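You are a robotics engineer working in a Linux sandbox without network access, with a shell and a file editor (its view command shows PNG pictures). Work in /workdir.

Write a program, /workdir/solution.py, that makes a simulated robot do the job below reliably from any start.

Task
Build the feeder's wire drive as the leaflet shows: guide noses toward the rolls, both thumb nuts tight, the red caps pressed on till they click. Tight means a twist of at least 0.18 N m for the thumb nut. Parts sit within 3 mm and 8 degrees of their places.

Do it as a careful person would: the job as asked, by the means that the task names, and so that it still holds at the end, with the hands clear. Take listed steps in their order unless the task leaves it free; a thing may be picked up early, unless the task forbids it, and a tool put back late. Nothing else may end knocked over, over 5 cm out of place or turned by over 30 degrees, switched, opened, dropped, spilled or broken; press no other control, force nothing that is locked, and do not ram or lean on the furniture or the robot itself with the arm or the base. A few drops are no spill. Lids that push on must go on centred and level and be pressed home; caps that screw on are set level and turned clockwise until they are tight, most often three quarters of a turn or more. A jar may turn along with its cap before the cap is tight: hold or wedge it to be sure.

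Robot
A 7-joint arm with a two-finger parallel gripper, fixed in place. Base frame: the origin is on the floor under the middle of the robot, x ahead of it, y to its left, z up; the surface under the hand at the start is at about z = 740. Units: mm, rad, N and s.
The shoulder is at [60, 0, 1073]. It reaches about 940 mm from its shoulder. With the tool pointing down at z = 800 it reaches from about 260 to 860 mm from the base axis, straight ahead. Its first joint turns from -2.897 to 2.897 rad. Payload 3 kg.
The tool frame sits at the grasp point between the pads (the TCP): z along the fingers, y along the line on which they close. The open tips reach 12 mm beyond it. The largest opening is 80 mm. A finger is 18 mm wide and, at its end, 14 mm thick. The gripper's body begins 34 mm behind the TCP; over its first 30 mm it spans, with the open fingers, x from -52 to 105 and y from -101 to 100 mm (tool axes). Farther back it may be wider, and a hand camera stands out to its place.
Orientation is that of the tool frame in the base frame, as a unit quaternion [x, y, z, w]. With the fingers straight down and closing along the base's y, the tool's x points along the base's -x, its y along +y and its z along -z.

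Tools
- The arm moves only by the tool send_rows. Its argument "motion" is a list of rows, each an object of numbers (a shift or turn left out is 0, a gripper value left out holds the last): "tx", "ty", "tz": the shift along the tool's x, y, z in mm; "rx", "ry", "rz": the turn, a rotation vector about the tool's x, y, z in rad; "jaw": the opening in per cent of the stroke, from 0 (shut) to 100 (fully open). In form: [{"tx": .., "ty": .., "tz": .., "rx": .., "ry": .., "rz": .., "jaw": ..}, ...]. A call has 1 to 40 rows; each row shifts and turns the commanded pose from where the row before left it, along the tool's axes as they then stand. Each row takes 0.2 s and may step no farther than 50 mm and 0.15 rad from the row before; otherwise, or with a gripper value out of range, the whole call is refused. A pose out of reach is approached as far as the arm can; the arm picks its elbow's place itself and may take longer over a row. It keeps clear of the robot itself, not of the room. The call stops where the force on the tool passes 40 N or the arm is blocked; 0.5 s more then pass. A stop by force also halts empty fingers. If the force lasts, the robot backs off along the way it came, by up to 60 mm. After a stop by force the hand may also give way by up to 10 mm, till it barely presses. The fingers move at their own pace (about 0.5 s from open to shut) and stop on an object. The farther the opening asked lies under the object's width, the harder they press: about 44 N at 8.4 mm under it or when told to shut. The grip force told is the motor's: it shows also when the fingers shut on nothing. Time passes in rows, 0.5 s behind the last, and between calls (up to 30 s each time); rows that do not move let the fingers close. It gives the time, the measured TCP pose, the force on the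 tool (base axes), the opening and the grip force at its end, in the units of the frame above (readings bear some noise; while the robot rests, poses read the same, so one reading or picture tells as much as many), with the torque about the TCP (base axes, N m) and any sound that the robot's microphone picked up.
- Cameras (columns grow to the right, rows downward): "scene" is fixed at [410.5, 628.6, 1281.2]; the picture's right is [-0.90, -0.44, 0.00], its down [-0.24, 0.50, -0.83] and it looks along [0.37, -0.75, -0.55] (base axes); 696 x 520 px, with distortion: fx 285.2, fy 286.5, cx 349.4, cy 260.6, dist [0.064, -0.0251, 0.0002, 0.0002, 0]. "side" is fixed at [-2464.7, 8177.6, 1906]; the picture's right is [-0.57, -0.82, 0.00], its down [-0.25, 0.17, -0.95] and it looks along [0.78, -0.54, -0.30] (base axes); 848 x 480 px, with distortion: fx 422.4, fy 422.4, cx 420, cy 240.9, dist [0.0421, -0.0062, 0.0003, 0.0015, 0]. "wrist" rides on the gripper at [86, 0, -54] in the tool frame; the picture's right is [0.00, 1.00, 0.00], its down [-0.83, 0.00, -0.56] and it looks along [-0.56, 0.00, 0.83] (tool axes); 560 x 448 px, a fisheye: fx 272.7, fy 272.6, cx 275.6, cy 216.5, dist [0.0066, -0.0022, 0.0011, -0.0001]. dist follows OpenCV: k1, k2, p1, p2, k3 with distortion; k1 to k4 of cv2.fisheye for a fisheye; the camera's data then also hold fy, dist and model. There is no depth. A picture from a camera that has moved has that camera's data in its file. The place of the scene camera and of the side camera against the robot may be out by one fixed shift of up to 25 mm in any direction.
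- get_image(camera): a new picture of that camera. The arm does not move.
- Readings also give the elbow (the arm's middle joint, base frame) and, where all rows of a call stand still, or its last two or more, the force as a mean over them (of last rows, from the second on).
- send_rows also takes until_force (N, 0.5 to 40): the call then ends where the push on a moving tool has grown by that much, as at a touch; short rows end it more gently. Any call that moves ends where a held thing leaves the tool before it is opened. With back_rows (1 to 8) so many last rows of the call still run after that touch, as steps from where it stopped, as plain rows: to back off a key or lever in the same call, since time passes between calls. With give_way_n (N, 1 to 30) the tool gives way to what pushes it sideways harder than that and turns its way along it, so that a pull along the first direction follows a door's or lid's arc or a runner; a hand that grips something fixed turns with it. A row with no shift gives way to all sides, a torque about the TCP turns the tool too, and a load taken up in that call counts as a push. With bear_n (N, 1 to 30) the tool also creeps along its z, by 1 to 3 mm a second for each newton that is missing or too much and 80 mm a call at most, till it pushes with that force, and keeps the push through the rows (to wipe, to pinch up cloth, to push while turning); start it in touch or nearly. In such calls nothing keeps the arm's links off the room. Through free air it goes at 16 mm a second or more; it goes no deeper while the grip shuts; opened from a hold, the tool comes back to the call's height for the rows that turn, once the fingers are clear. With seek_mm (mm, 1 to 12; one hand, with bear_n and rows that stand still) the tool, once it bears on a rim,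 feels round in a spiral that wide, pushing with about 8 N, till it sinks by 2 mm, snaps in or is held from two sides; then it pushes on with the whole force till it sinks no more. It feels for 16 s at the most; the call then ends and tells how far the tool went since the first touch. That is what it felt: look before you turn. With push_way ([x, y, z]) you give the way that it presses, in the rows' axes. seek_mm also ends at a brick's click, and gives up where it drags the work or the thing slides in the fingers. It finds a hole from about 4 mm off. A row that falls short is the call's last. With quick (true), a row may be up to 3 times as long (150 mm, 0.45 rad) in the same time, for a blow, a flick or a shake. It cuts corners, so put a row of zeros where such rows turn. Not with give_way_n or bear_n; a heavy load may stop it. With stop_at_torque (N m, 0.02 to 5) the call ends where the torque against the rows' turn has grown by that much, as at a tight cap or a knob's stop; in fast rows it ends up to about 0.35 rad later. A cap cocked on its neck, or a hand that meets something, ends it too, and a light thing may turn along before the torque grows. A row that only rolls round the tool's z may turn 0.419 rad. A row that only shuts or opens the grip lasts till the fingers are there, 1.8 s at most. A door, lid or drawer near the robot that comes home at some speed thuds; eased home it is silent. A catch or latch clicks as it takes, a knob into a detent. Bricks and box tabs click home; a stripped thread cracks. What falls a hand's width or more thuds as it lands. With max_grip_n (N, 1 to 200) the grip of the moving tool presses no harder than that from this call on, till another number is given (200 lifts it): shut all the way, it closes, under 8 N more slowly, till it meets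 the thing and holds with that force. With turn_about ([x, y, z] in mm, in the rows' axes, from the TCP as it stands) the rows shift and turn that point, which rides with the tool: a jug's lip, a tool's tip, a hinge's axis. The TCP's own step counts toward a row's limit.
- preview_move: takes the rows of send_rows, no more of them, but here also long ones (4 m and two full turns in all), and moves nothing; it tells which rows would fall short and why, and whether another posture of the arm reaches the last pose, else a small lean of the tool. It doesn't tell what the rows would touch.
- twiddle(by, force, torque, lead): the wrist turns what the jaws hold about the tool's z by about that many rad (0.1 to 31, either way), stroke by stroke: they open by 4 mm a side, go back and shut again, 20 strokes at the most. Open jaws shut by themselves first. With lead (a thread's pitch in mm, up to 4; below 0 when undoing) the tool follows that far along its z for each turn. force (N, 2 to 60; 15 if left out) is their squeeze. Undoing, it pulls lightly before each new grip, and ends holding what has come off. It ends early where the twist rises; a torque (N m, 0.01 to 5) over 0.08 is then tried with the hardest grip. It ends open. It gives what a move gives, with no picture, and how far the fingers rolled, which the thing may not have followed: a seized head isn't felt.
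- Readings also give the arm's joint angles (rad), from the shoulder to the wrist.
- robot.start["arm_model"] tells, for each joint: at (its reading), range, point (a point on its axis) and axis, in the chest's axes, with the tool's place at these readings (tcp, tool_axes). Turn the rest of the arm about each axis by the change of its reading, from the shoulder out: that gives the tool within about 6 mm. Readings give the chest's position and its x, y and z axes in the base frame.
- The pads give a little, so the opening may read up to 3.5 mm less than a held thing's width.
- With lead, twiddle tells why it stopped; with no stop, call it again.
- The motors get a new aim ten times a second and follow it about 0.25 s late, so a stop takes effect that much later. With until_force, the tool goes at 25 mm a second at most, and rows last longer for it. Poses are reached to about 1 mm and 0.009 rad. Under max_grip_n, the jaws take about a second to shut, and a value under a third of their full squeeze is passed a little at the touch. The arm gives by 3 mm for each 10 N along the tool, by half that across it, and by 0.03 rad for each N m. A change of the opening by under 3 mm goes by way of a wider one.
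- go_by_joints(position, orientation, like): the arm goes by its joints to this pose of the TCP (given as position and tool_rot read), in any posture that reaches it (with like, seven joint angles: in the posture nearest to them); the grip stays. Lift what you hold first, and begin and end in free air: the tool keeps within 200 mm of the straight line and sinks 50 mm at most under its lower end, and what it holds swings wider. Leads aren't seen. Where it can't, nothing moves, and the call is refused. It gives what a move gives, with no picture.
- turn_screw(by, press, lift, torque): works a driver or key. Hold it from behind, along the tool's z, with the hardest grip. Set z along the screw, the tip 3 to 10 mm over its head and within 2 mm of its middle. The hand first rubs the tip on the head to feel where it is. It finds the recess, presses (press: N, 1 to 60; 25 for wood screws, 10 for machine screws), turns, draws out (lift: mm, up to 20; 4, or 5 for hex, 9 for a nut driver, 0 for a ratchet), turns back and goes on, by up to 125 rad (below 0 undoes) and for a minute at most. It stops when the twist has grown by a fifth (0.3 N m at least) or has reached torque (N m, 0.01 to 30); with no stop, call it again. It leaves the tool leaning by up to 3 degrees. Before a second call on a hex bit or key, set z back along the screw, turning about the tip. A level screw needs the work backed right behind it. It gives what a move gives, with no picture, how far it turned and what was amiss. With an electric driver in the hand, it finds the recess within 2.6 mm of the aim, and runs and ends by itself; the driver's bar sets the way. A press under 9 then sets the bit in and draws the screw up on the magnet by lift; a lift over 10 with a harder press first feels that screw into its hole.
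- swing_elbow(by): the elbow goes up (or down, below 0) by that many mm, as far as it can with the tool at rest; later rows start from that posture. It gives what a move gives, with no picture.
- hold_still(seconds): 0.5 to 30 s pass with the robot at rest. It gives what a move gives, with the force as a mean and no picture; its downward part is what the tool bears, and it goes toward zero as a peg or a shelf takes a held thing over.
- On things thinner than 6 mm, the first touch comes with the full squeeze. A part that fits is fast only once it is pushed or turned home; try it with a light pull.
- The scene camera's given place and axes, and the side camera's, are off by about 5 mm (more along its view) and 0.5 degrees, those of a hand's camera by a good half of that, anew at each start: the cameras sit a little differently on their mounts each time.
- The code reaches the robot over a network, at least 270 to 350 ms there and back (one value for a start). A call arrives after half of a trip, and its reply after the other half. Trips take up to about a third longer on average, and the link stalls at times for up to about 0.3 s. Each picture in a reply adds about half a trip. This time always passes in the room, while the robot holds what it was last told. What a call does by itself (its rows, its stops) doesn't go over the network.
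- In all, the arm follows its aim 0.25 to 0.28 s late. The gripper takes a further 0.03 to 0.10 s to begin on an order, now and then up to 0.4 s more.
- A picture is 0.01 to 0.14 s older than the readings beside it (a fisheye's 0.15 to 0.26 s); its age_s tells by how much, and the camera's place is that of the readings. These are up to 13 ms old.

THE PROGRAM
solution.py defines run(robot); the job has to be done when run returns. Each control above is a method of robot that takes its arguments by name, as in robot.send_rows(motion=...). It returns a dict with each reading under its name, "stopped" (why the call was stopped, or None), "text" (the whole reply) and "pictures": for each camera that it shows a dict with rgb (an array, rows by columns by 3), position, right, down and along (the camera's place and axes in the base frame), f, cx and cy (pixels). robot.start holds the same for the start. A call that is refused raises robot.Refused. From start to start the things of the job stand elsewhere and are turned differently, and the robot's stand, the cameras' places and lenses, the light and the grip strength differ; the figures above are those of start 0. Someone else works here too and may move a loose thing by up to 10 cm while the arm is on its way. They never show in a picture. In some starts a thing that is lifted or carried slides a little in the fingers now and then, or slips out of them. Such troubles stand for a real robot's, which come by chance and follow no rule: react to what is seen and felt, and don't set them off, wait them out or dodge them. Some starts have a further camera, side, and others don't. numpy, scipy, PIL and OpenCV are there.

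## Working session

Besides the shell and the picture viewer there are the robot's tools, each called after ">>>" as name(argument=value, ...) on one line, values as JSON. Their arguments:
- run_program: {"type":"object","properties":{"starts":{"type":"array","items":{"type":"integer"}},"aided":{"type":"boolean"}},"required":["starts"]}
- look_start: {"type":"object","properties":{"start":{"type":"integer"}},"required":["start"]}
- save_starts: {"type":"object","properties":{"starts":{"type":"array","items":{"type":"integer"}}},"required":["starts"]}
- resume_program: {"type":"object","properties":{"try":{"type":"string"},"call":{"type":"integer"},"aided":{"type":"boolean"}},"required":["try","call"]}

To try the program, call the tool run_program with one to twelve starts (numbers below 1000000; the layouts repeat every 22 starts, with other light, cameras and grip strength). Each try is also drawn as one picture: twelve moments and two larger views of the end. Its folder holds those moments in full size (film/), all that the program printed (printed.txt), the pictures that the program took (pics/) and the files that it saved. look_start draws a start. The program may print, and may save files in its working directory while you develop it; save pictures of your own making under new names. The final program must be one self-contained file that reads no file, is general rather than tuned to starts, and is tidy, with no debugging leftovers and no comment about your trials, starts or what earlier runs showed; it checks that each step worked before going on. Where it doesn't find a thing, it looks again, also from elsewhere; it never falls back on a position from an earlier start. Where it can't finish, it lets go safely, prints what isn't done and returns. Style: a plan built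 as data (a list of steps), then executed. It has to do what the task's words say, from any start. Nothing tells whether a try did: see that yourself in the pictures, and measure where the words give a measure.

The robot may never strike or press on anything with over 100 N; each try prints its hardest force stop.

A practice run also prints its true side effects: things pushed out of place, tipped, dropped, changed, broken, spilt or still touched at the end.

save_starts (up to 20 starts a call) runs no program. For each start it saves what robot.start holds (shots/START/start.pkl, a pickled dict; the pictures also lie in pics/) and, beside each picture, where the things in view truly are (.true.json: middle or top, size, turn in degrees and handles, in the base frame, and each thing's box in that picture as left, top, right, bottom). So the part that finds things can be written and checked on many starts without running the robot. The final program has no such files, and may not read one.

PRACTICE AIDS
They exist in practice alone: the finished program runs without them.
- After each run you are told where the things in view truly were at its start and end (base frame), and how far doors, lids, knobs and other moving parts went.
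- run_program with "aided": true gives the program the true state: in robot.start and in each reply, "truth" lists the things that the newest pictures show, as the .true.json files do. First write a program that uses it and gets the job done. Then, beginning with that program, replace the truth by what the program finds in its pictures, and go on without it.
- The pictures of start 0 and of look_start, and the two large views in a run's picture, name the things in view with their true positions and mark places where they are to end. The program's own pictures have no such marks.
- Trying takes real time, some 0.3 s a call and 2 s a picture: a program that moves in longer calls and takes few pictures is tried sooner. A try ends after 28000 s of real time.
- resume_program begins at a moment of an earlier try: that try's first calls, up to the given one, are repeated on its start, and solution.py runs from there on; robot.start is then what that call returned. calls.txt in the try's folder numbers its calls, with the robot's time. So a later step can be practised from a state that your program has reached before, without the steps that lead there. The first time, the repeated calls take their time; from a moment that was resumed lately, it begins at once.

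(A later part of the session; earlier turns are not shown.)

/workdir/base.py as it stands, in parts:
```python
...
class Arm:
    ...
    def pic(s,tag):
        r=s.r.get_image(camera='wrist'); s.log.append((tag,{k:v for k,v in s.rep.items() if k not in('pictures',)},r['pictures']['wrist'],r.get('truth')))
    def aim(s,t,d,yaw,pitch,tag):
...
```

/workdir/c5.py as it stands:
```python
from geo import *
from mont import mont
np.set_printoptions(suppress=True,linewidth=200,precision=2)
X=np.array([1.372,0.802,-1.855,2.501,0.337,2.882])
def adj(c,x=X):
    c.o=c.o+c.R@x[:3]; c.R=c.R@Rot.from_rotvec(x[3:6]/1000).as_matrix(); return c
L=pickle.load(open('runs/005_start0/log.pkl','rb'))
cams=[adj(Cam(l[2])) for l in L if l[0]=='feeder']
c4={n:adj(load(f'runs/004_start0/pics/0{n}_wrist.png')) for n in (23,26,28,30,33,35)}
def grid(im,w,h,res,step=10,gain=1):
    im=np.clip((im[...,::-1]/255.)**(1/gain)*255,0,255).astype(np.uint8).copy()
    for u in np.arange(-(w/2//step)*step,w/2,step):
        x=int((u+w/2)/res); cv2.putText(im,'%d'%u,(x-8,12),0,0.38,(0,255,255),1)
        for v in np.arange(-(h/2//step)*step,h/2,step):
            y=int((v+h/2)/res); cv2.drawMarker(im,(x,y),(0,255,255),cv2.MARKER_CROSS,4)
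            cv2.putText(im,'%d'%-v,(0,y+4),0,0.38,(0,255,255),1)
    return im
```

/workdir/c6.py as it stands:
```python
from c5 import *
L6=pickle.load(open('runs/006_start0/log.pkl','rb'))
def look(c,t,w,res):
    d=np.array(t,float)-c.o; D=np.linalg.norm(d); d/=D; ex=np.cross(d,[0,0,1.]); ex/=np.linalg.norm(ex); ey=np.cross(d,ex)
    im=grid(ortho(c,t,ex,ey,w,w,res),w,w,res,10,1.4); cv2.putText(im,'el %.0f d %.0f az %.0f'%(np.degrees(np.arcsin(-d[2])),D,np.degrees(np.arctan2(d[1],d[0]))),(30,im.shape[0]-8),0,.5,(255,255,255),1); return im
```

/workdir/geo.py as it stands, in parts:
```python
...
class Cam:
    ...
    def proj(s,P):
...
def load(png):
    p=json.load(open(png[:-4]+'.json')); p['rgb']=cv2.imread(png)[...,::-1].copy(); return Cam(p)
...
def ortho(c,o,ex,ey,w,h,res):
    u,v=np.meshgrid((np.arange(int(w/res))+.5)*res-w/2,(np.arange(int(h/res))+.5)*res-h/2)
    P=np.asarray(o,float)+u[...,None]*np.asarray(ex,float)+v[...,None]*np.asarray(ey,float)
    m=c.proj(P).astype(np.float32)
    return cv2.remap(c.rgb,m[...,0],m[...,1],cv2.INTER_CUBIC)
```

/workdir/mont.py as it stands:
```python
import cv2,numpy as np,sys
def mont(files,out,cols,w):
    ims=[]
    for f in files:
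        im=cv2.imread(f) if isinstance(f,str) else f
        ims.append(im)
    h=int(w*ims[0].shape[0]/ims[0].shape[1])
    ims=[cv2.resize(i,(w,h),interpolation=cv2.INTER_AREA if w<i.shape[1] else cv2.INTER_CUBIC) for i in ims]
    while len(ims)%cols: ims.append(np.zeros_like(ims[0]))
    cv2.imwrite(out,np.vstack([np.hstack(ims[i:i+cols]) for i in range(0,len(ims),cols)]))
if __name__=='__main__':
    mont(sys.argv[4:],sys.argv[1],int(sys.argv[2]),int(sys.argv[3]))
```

>>> run_program(starts=[0], aided=true)

```text
start 0: the program ran to its end; ended at 90 s after 59 calls; force stops 0; side effects: none; picture: runs/007_start0/film.png
truly, at the start (base frame, mm): roll hub middle [653.0, 278.0, 750.0], turned 0.0 degrees; drive roll middle [597.0, 0.0, 747.0], turned -134.0 degrees; end guide middle [593.0, -157.0, 753.0], turned 167.0 degrees; pressure arm middle [537.0, -305.0, 754.0], turned 76.0 degrees; roll hub middle [724.0, 151.0, 750.0], turned -52.0 degrees; drive roll middle [546.0, 372.0, 747.0], turned 148.0 degrees; end guide middle [838.0, -70.0, 753.0], turned 24.0 degrees; pressure arm middle [575.0, -417.0, 754.0], turned 48.0 degrees; twin guide middle [408.0, -115.0, 753.0], turned 46.0 degrees; thumb nut middle [794.0, 217.0, 752.0], turned -159.0 degrees; keeper cap middle [821.0, -3.0, 749.0], turned 179.0 degrees; thumb nut middle [581.0, 127.0, 752.0], turned -138.0 degrees; keeper cap middle [517.0, -44.0, 749.0], turned 139.0 degrees
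truly, at the end (base frame, mm): roll hub middle [653.0, 278.0, 750.0], turned 0.0 degrees; drive roll middle [597.0, 0.0, 747.0], turned -134.0 degrees; end guide middle [593.0, -157.0, 753.0], turned 167.0 degrees; pressure arm middle [537.0, -305.0, 754.0], turned 76.0 degrees; roll hub middle [724.0, 151.0, 750.0], turned -52.0 degrees; drive roll middle [546.0, 372.0, 747.0], turned 148.0 degrees; end guide middle [838.0, -70.0, 753.0], turned 24.0 degrees; pressure arm middle [575.0, -417.0, 754.0], turned 48.0 degrees; twin guide middle [408.0, -115.0, 753.0], turned 46.0 degrees; thumb nut middle [794.0, 217.0, 752.0], turned -159.0 degrees; keeper cap middle [821.0, -3.0, 749.0], turned 179.0 degrees; thumb nut middle [581.0, 127.0, 752.0], turned -138.0 degrees; keeper cap middle [517.0, -44.0, 749.0], turned 139.0 degrees
[408.0, -115.0, 980.0] [408.0, -114.8, 980.4] 2.5 [-0.871, -0.496, 0.581, 2.752, 0.365, 0.848, 0.171] []
[593.0, -157.0, 980.0] [592.9, -156.7, 979.8] 32.3 [-0.311, 0.131, 0.028, 2.154, -0.01, 0.857, -1.621] []
[537.0, -305.0, 980.0] [536.7, -305.0, 979.7] 47.0 [-0.483, 0.161, -0.089, 2.114, 0.021, 0.869, -0.339] []
resync ['out of reach, approached as far as the arm can: row 15 (row 15: joint 7 at its end (1 is at the shoulder); short by 3.0 mm and 0.105 rad)']
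resync ['out of reach, approached as far as the arm can: row 1 (row 1: joint 7 at its end (1 is at the shoulder); short by 3.0 mm and 0.122 rad)']
resync ['out of reach, approached as far as the arm can: row 1 (row 1: joint 7 at its end (1 is at the shoulder); short by 5.0 mm and 0.122 rad)']
resync ['out of reach, approached as far as the arm can: row 3 (row 3: joint 7 at its end (1 is at the shoulder); short by 16.0 mm and 0.0 rad)']
resync ['out of reach, approached as far as the arm can: row 1 (row 1: joint 7 at its end (1 is at the shoulder); short by 20.0 mm and 0.0 rad)']
```

```bash
cd /workdir; python3 - <<'E'
from c6 import *
T=dict(twin=[408,-115,753],end=[593,-157,753],arm=[537,-305,754])
L=pickle.load(open('runs/007_start0/log.pkl','rb'))
ims=[]
for l in L:
    w=80 if l[0]=='arm' else 60
    ims.append(look(adj(Cam(l[2])),T[l[0]],w,w/360))
mont(ims,'tmp/a.png',6,333)
E
```

```text
(no output)
```

View /workdir/tmp/a.png

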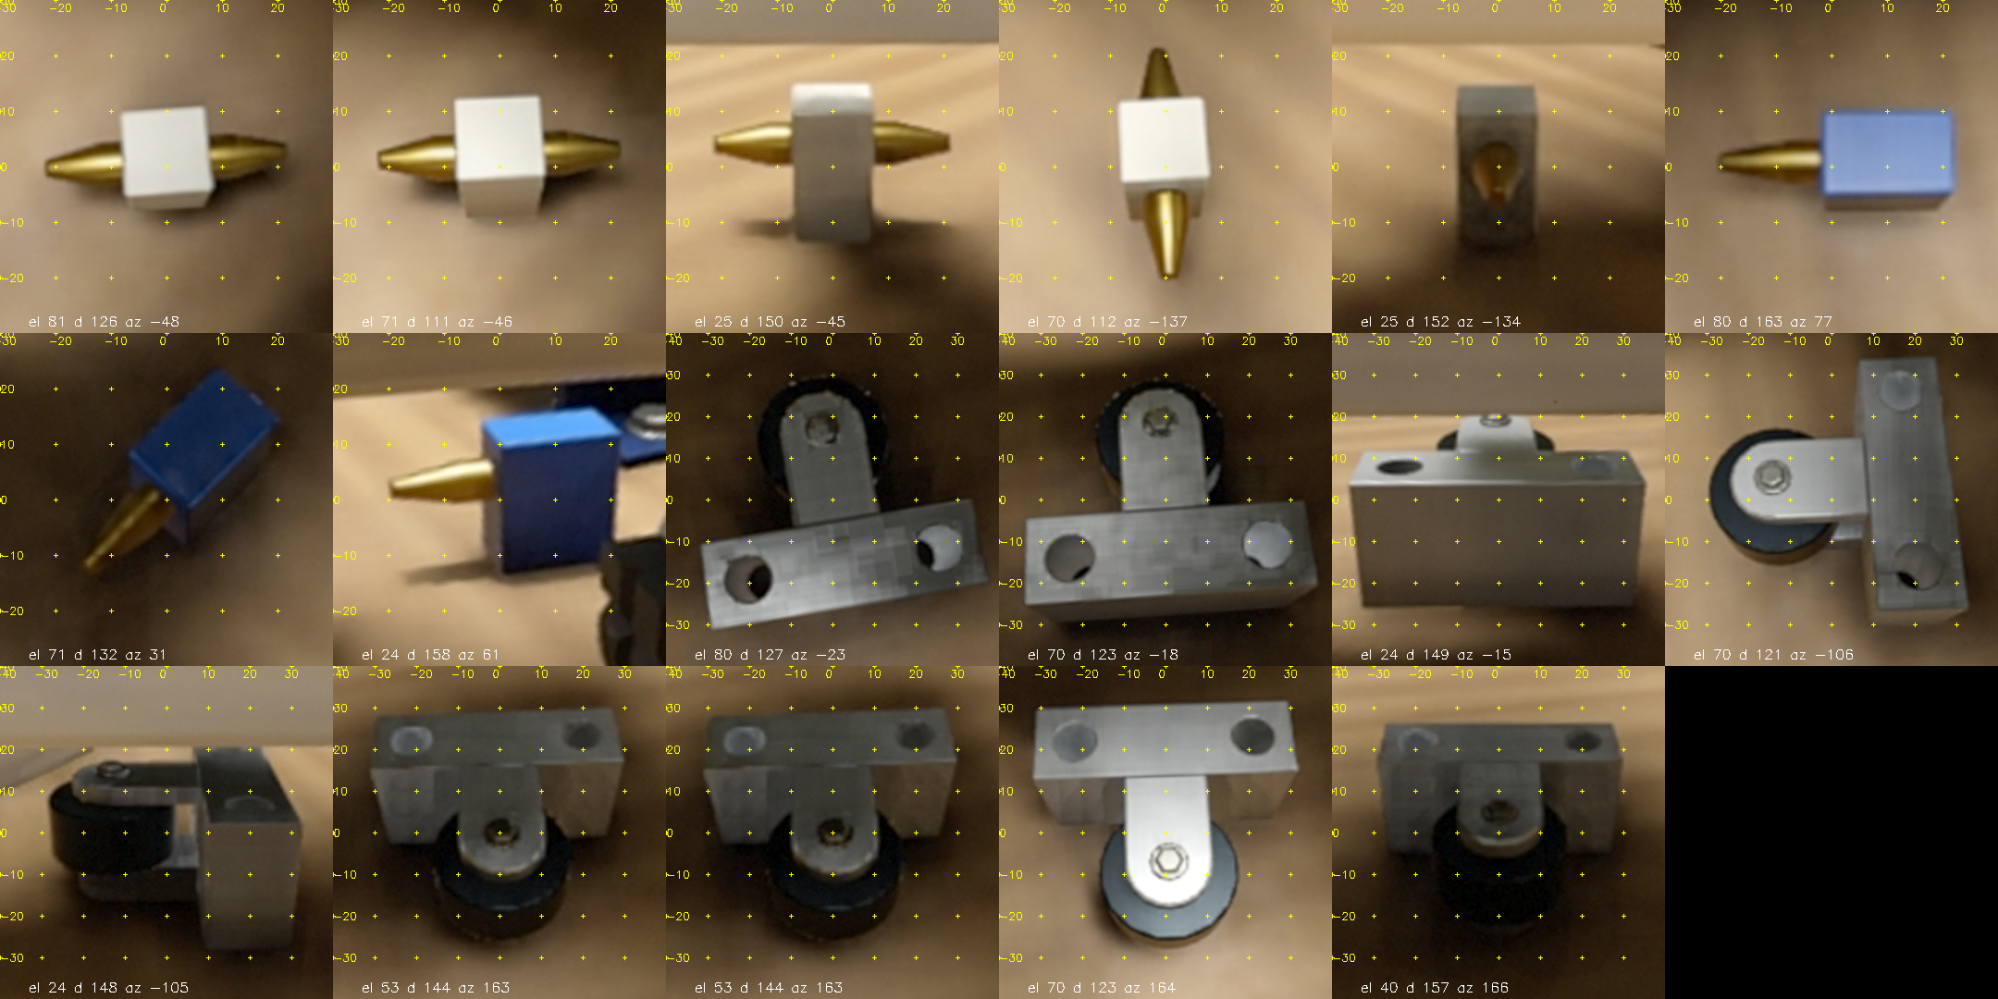

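```bash
cd /workdir; cat > coarse.py <<'E'
from geo import *
def find(c,z=802,res=4.):
    g=np.arange(-1000,1000,res); X,Y=np.meshgrid(g,g); P=np.stack([X,Y,np.full_like(X,z)],-1)
    uv=c.proj(P).astype(np.float32); d=P-c.o; ok=(d@c.R[:,2])/np.linalg.norm(d,axis=-1)>0.5
    uv[~ok]=-9
    im=cv2.remap(c.rgb,uv[...,0],uv[...,1],cv2.INTER_LINEAR).astype(np.float32)
    r,gg,b=im[...,0],im[...,1],im[...,2]; v=im.mean(-1)
    grey=((b>0.86*r)&(b<1.5*r)&(v>25)).astype(np.float32); lv=np.log(v+10)
    best=[]
    k=np.arange(-44,45)*res; A,B=np.meshgrid(k,k)
    for yaw in np.radians(np.arange(-180,180,5)):
        x=A*np.cos(yaw)+B*np.sin(yaw); y=-A*np.sin(yaw)+B*np.cos(yaw)
        box=lambda x0,x1,h:((x>x0)&(x<x1)&(abs(y)<h)).astype(np.float32)
        n=lambda m:m/m.sum()
        s1=cv2.filter2D(grey,-1,n(box(-60,60,109))-n(box(-85,85,135)-box(-66,66,115)))
        s2=cv2.filter2D(lv,-1,n(box(-61,-49,50))-n(box(-61,-35,100)-box(-61,-45,54)))
        s=s1+np.clip(s2,-.5,.5)*0.6; i=np.unravel_index(s.argmax(),s.shape); best.append((s[i],X[i],Y[i],np.degrees(yaw),s1[i],s2[i]))
    return max(best)
if __name__=='__main__':
    out={}; W=480; tiles=[]
    for s in range(22):
        d=pickle.load(open(f'shots/{s}/start.pkl','rb'))
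        rs=[find(Cam(d['pictures'][c])) for c in('scene','wrist')]; r=max(rs)
        T={}
        for c in d['pictures']:
            for t in json.load(open(f'shots/{s}/pics/000_{c}.true.json'))['things']: T[(t['name'],tuple(t['centre']))]=t
        far=sorted([(int(np.hypot(k[1][0]-60,k[1][1])),k[0]) for k in T])
        print(s,*[np.round(x[:4],1).tolist() for x in rs],'r %d az %d'%(np.hypot(r[1]-60,r[2]),np.degrees(np.arctan2(r[2],r[1]-60))),[f for f in far if f[0]>790])
        out[s]=(r[1:4],list(T.values()))
        a=np.radians(r[3]); R=np.array([[np.cos(a),-np.sin(a)],[np.sin(a),np.cos(a)]])
        im=np.full((300,400,3),255,np.uint8)
        f=lambda q:np.int32(np.round(np.stack([200-np.array(q)[...,1]*.4,120-np.array(q)[...,0]*.4],-1)))
        loc=lambda p:(np.array(p)[...,:2]-r[1:3])@R
        cv2.rectangle(im,f([-62,-111]),f([62,111]),(90,90,90),-1); cv2.rectangle(im,f([62,-14]),f([108,-58]),(0,0,0),-1); cv2.rectangle(im,f([218,-210]),f([380,210]),(0,0,0),1)
        cv2.circle(im,f(loc([60,0])),int(795*.4),(0,0,255),1)
        col={'roll hub':(0,180,220),'drive roll':(0,180,0),'end guide':(255,0,0),'pressure arm':(150,150,150),'twin guide':(200,0,200),'thumb nut':(0,0,0),'keeper cap':(0,0,255)}
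        for t in T.values():
            y=np.radians(t['yaw']); e=np.array([np.cos(y),np.sin(y)])*t['size'][0]/2; e2=np.array([-np.sin(y),np.cos(y)])*t['size'][1]/2; c=np.array(t['centre'][:2])
            if t['size'][0]==t['size'][1]: cv2.circle(im,f(loc(c)),int(t['size'][0]*.2),col[t['name']],-1)
            else: cv2.fillPoly(im,[f(loc([c+e+e2,c+e-e2,c-e-e2,c-e+e2]))],col[t['name']])
        cv2.putText(im,str(s),(5,20),0,.7,(0,0,0),2); cv2.rectangle(im,(0,0),(399,299),(0,0,0),1); tiles.append(im)
    from mont import mont; mont(tiles,'tmp/a.png',5,400); pickle.dump(out,open('layouts.pkl','wb'))
E
python3 coarse.py; python3 - <<'E'
import cv2,numpy as np
from mont import mont
ims=[]
for s,x,y,w in ((0,512,140,60),(2,235,190,70),(3,470,120,60),(5,570,160,60),(9,400,70,80),(10,265,140,70),(11,165,120,70),(4,570,140,60)):
    im=cv2.imread(f'shots/{s}/pics/000_scene.png')[max(0,y-w):y+w,x-w:x+w]; ims.append(np.uint8((im/255.)**.5*255))
mont(ims,'tmp/b.png',4,400)
E
```

```text
0 [1.3, 704.0, 12.0, 0.0] [0.9, 696.0, -4.0, 0.0] r 644 az 1 []
1 [1.2, 524.0, 448.0, 45.0] [1.2, 524.0, 452.0, 45.0] r 647 az 44 [(802, 'pressure arm'), (804, 'drive roll'), (818, 'end guide'), (823, 'roll hub')]
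2 [1.1, 480.0, 496.0, 45.0] [1.3, 496.0, 488.0, 45.0] r 654 az 48 [(816, 'keeper cap'), (816, 'twin guide'), (823, 'end guide'), (832, 'thumb nut')]
3 [1.3, 704.0, 48.0, 0.0] [1.2, 700.0, 48.0, 0.0] r 645 az 4 [(798, 'keeper cap'), (808, 'drive roll'), (829, 'twin guide')]
4 [1.3, 640.0, 100.0, 0.0] [1.2, 648.0, 100.0, 0.0] r 588 az 9 []
5 [1.3, 664.0, 0.0, 0.0] [1.1, 644.0, -4.0, 0.0] r 604 az 0 [(816, 'keeper cap'), (831, 'end guide')]
6 [1.2, 700.0, 104.0, 0.0] [1.2, 696.0, 100.0, 0.0] r 643 az 8 [(797, 'end guide'), (808, 'pressure arm')]
7 [1.3, 660.0, -12.0, 0.0] [1.2, 648.0, -8.0, 0.0] r 600 az -1 []
8 [1.1, 384.0, 608.0, 45.0] [0.5, 628.0, 580.0, 0.0] r 688 az 61 [(820, 'end guide'), (843, 'roll hub')]
9 [1.1, 380.0, 588.0, 45.0] [1.2, 380.0, 600.0, 45.0] r 680 az 61 [(796, 'thumb nut'), (810, 'pressure arm'), (850, 'thumb nut'), (876, 'drive roll')]
10 [1.2, 644.0, 104.0, 0.0] [1.1, 644.0, 96.0, 0.0] r 593 az 10 [(795, 'drive roll'), (797, 'pressure arm'), (806, 'roll hub')]
11 [1.3, 648.0, 24.0, 0.0] [1.3, 648.0, 4.0, 0.0] r 588 az 0 [(808, 'end guide')]
12 [0.7, -24.0, 552.0, -105.0] [1.2, 644.0, 100.0, 0.0] r 592 az 9 []
13 [1.2, 656.0, 16.0, 0.0] [1.1, 644.0, -4.0, 0.0] r 596 az 1 [(819, 'end guide'), (853, 'roll hub')]
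14 [1.1, 464.0, -448.0, -45.0] [1.3, 456.0, -456.0, -45.0] r 603 az -49 [(798, 'thumb nut')]
15 [1.2, 388.0, 624.0, 45.0] [1.2, 388.0, 596.0, 45.0] r 680 az 61 [(798, 'thumb nut'), (862, 'roll hub'), (871, 'thumb nut')]
16 [1.2, 756.0, 60.0, 0.0] [1.0, 736.0, 36.0, 0.0] r 698 az 4 [(812, 'end guide'), (817, 'drive roll'), (831, 'keeper cap'), (875, 'thumb nut')]
17 [1.0, 436.0, 556.0, 45.0] [1.2, 420.0, 560.0, 45.0] r 665 az 57 [(819, 'roll hub')]
18 [1.2, 644.0, -200.0, 0.0] [1.3, 644.0, -192.0, 0.0] r 614 az -18 [(839, 'pressure arm'), (848, 'thumb nut')]
19 [1.2, 556.0, 464.0, 45.0] [1.3, 528.0, 456.0, 45.0] r 653 az 44 []
20 [1.3, 656.0, -16.0, 0.0] [1.2, 648.0, 0.0, 0.0] r 596 az -1 [(865, 'thumb nut')]
21 [1.2, 496.0, -404.0, -45.0] [1.2, 488.0, -424.0, -45.0] r 594 az -42 []
```

View /workdir/tmp/a.png

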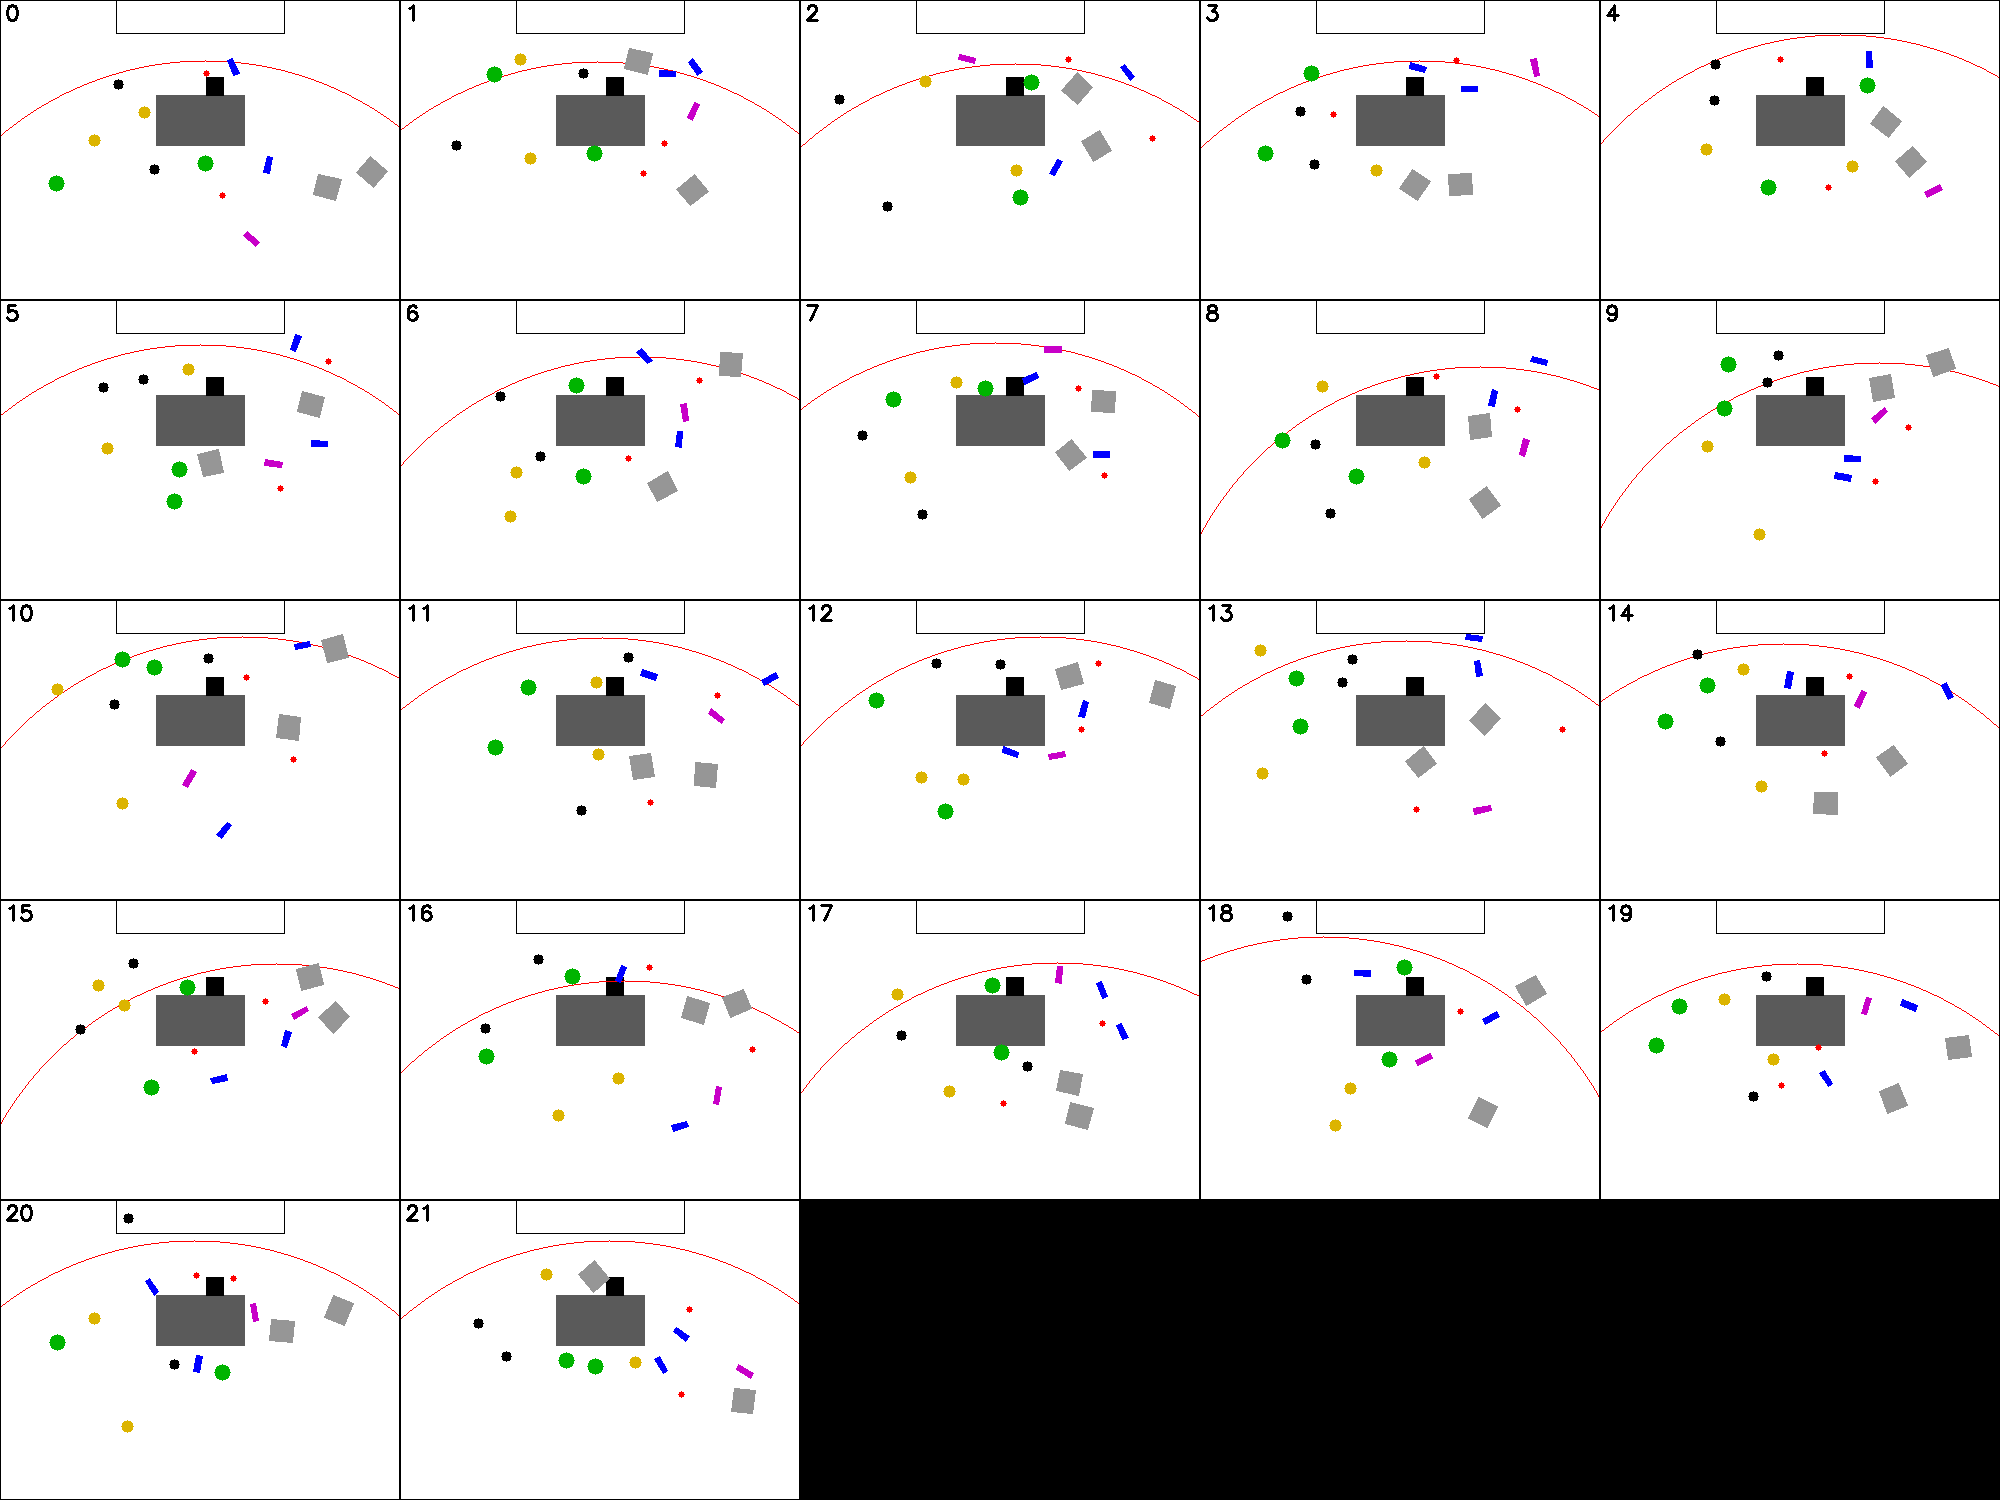

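View /workdir/tmp/b.png

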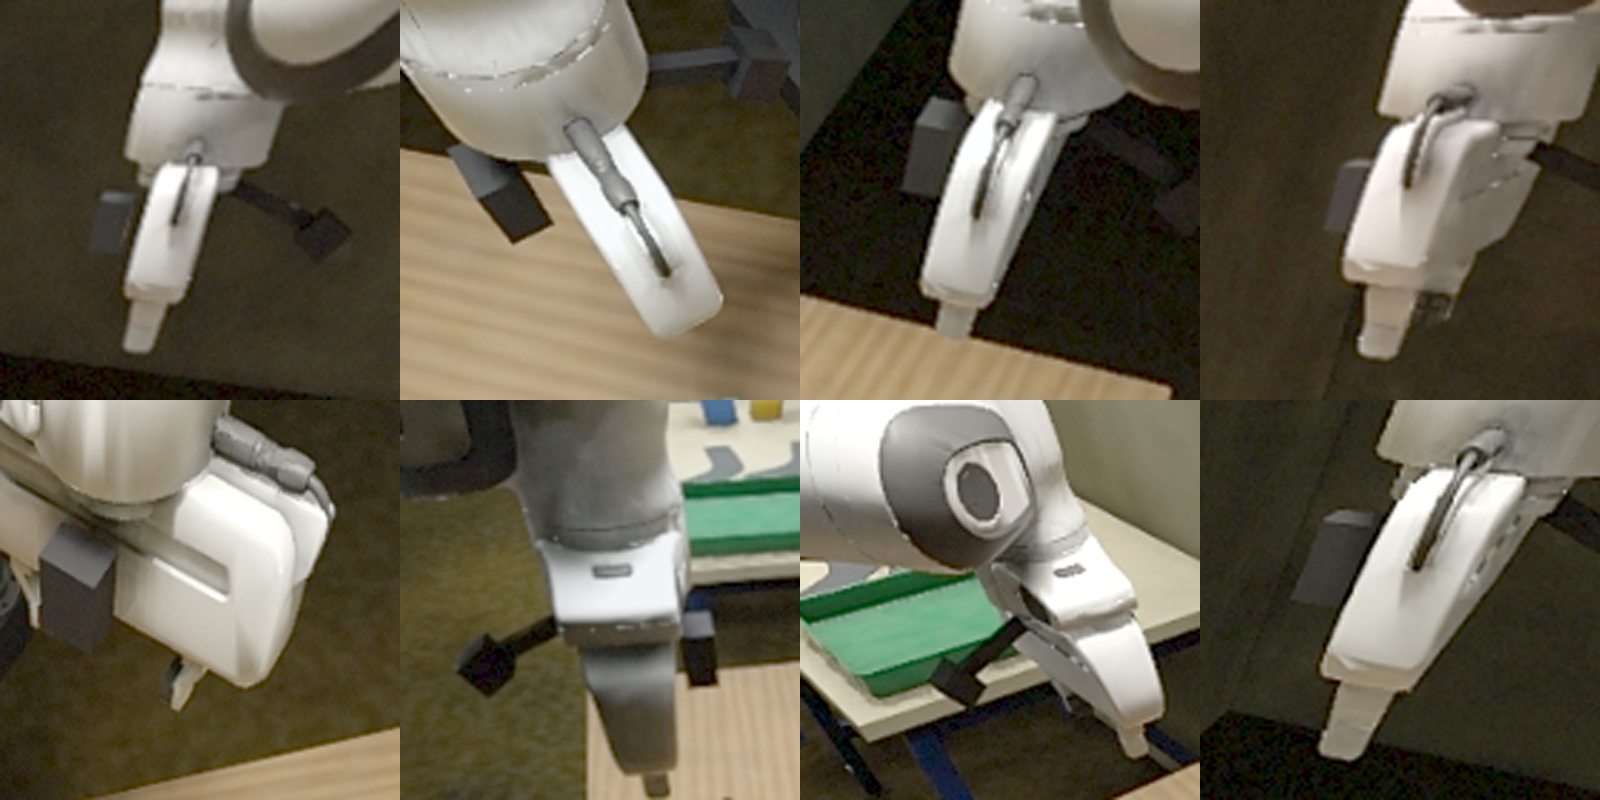

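```bash
cd /workdir; python3 - <<'E'
from geo import *
from mont import mont
Lo=pickle.load(open('layouts.pkl','rb')); ims=[]
for s in (13,16,18,20,21,7):
    d=pickle.load(open(f'shots/{s}/start.pkl','rb')); c=Cam(d['pictures']['scene']); x,y,a=Lo[s][0]; a=np.radians(a)
    t=np.array([x+150*np.cos(a),y+150*np.sin(a),790]); d=t-c.o; d/=np.linalg.norm(d); ex=np.cross(d,[0,0,1.]); ex/=np.linalg.norm(ex)
    ims.append(ortho(c,t,ex,np.cross(d,ex),640,520,1.2)[...,::-1])
mont(ims,'tmp/a.png',3,533)
E
```

```text
(no output)
```

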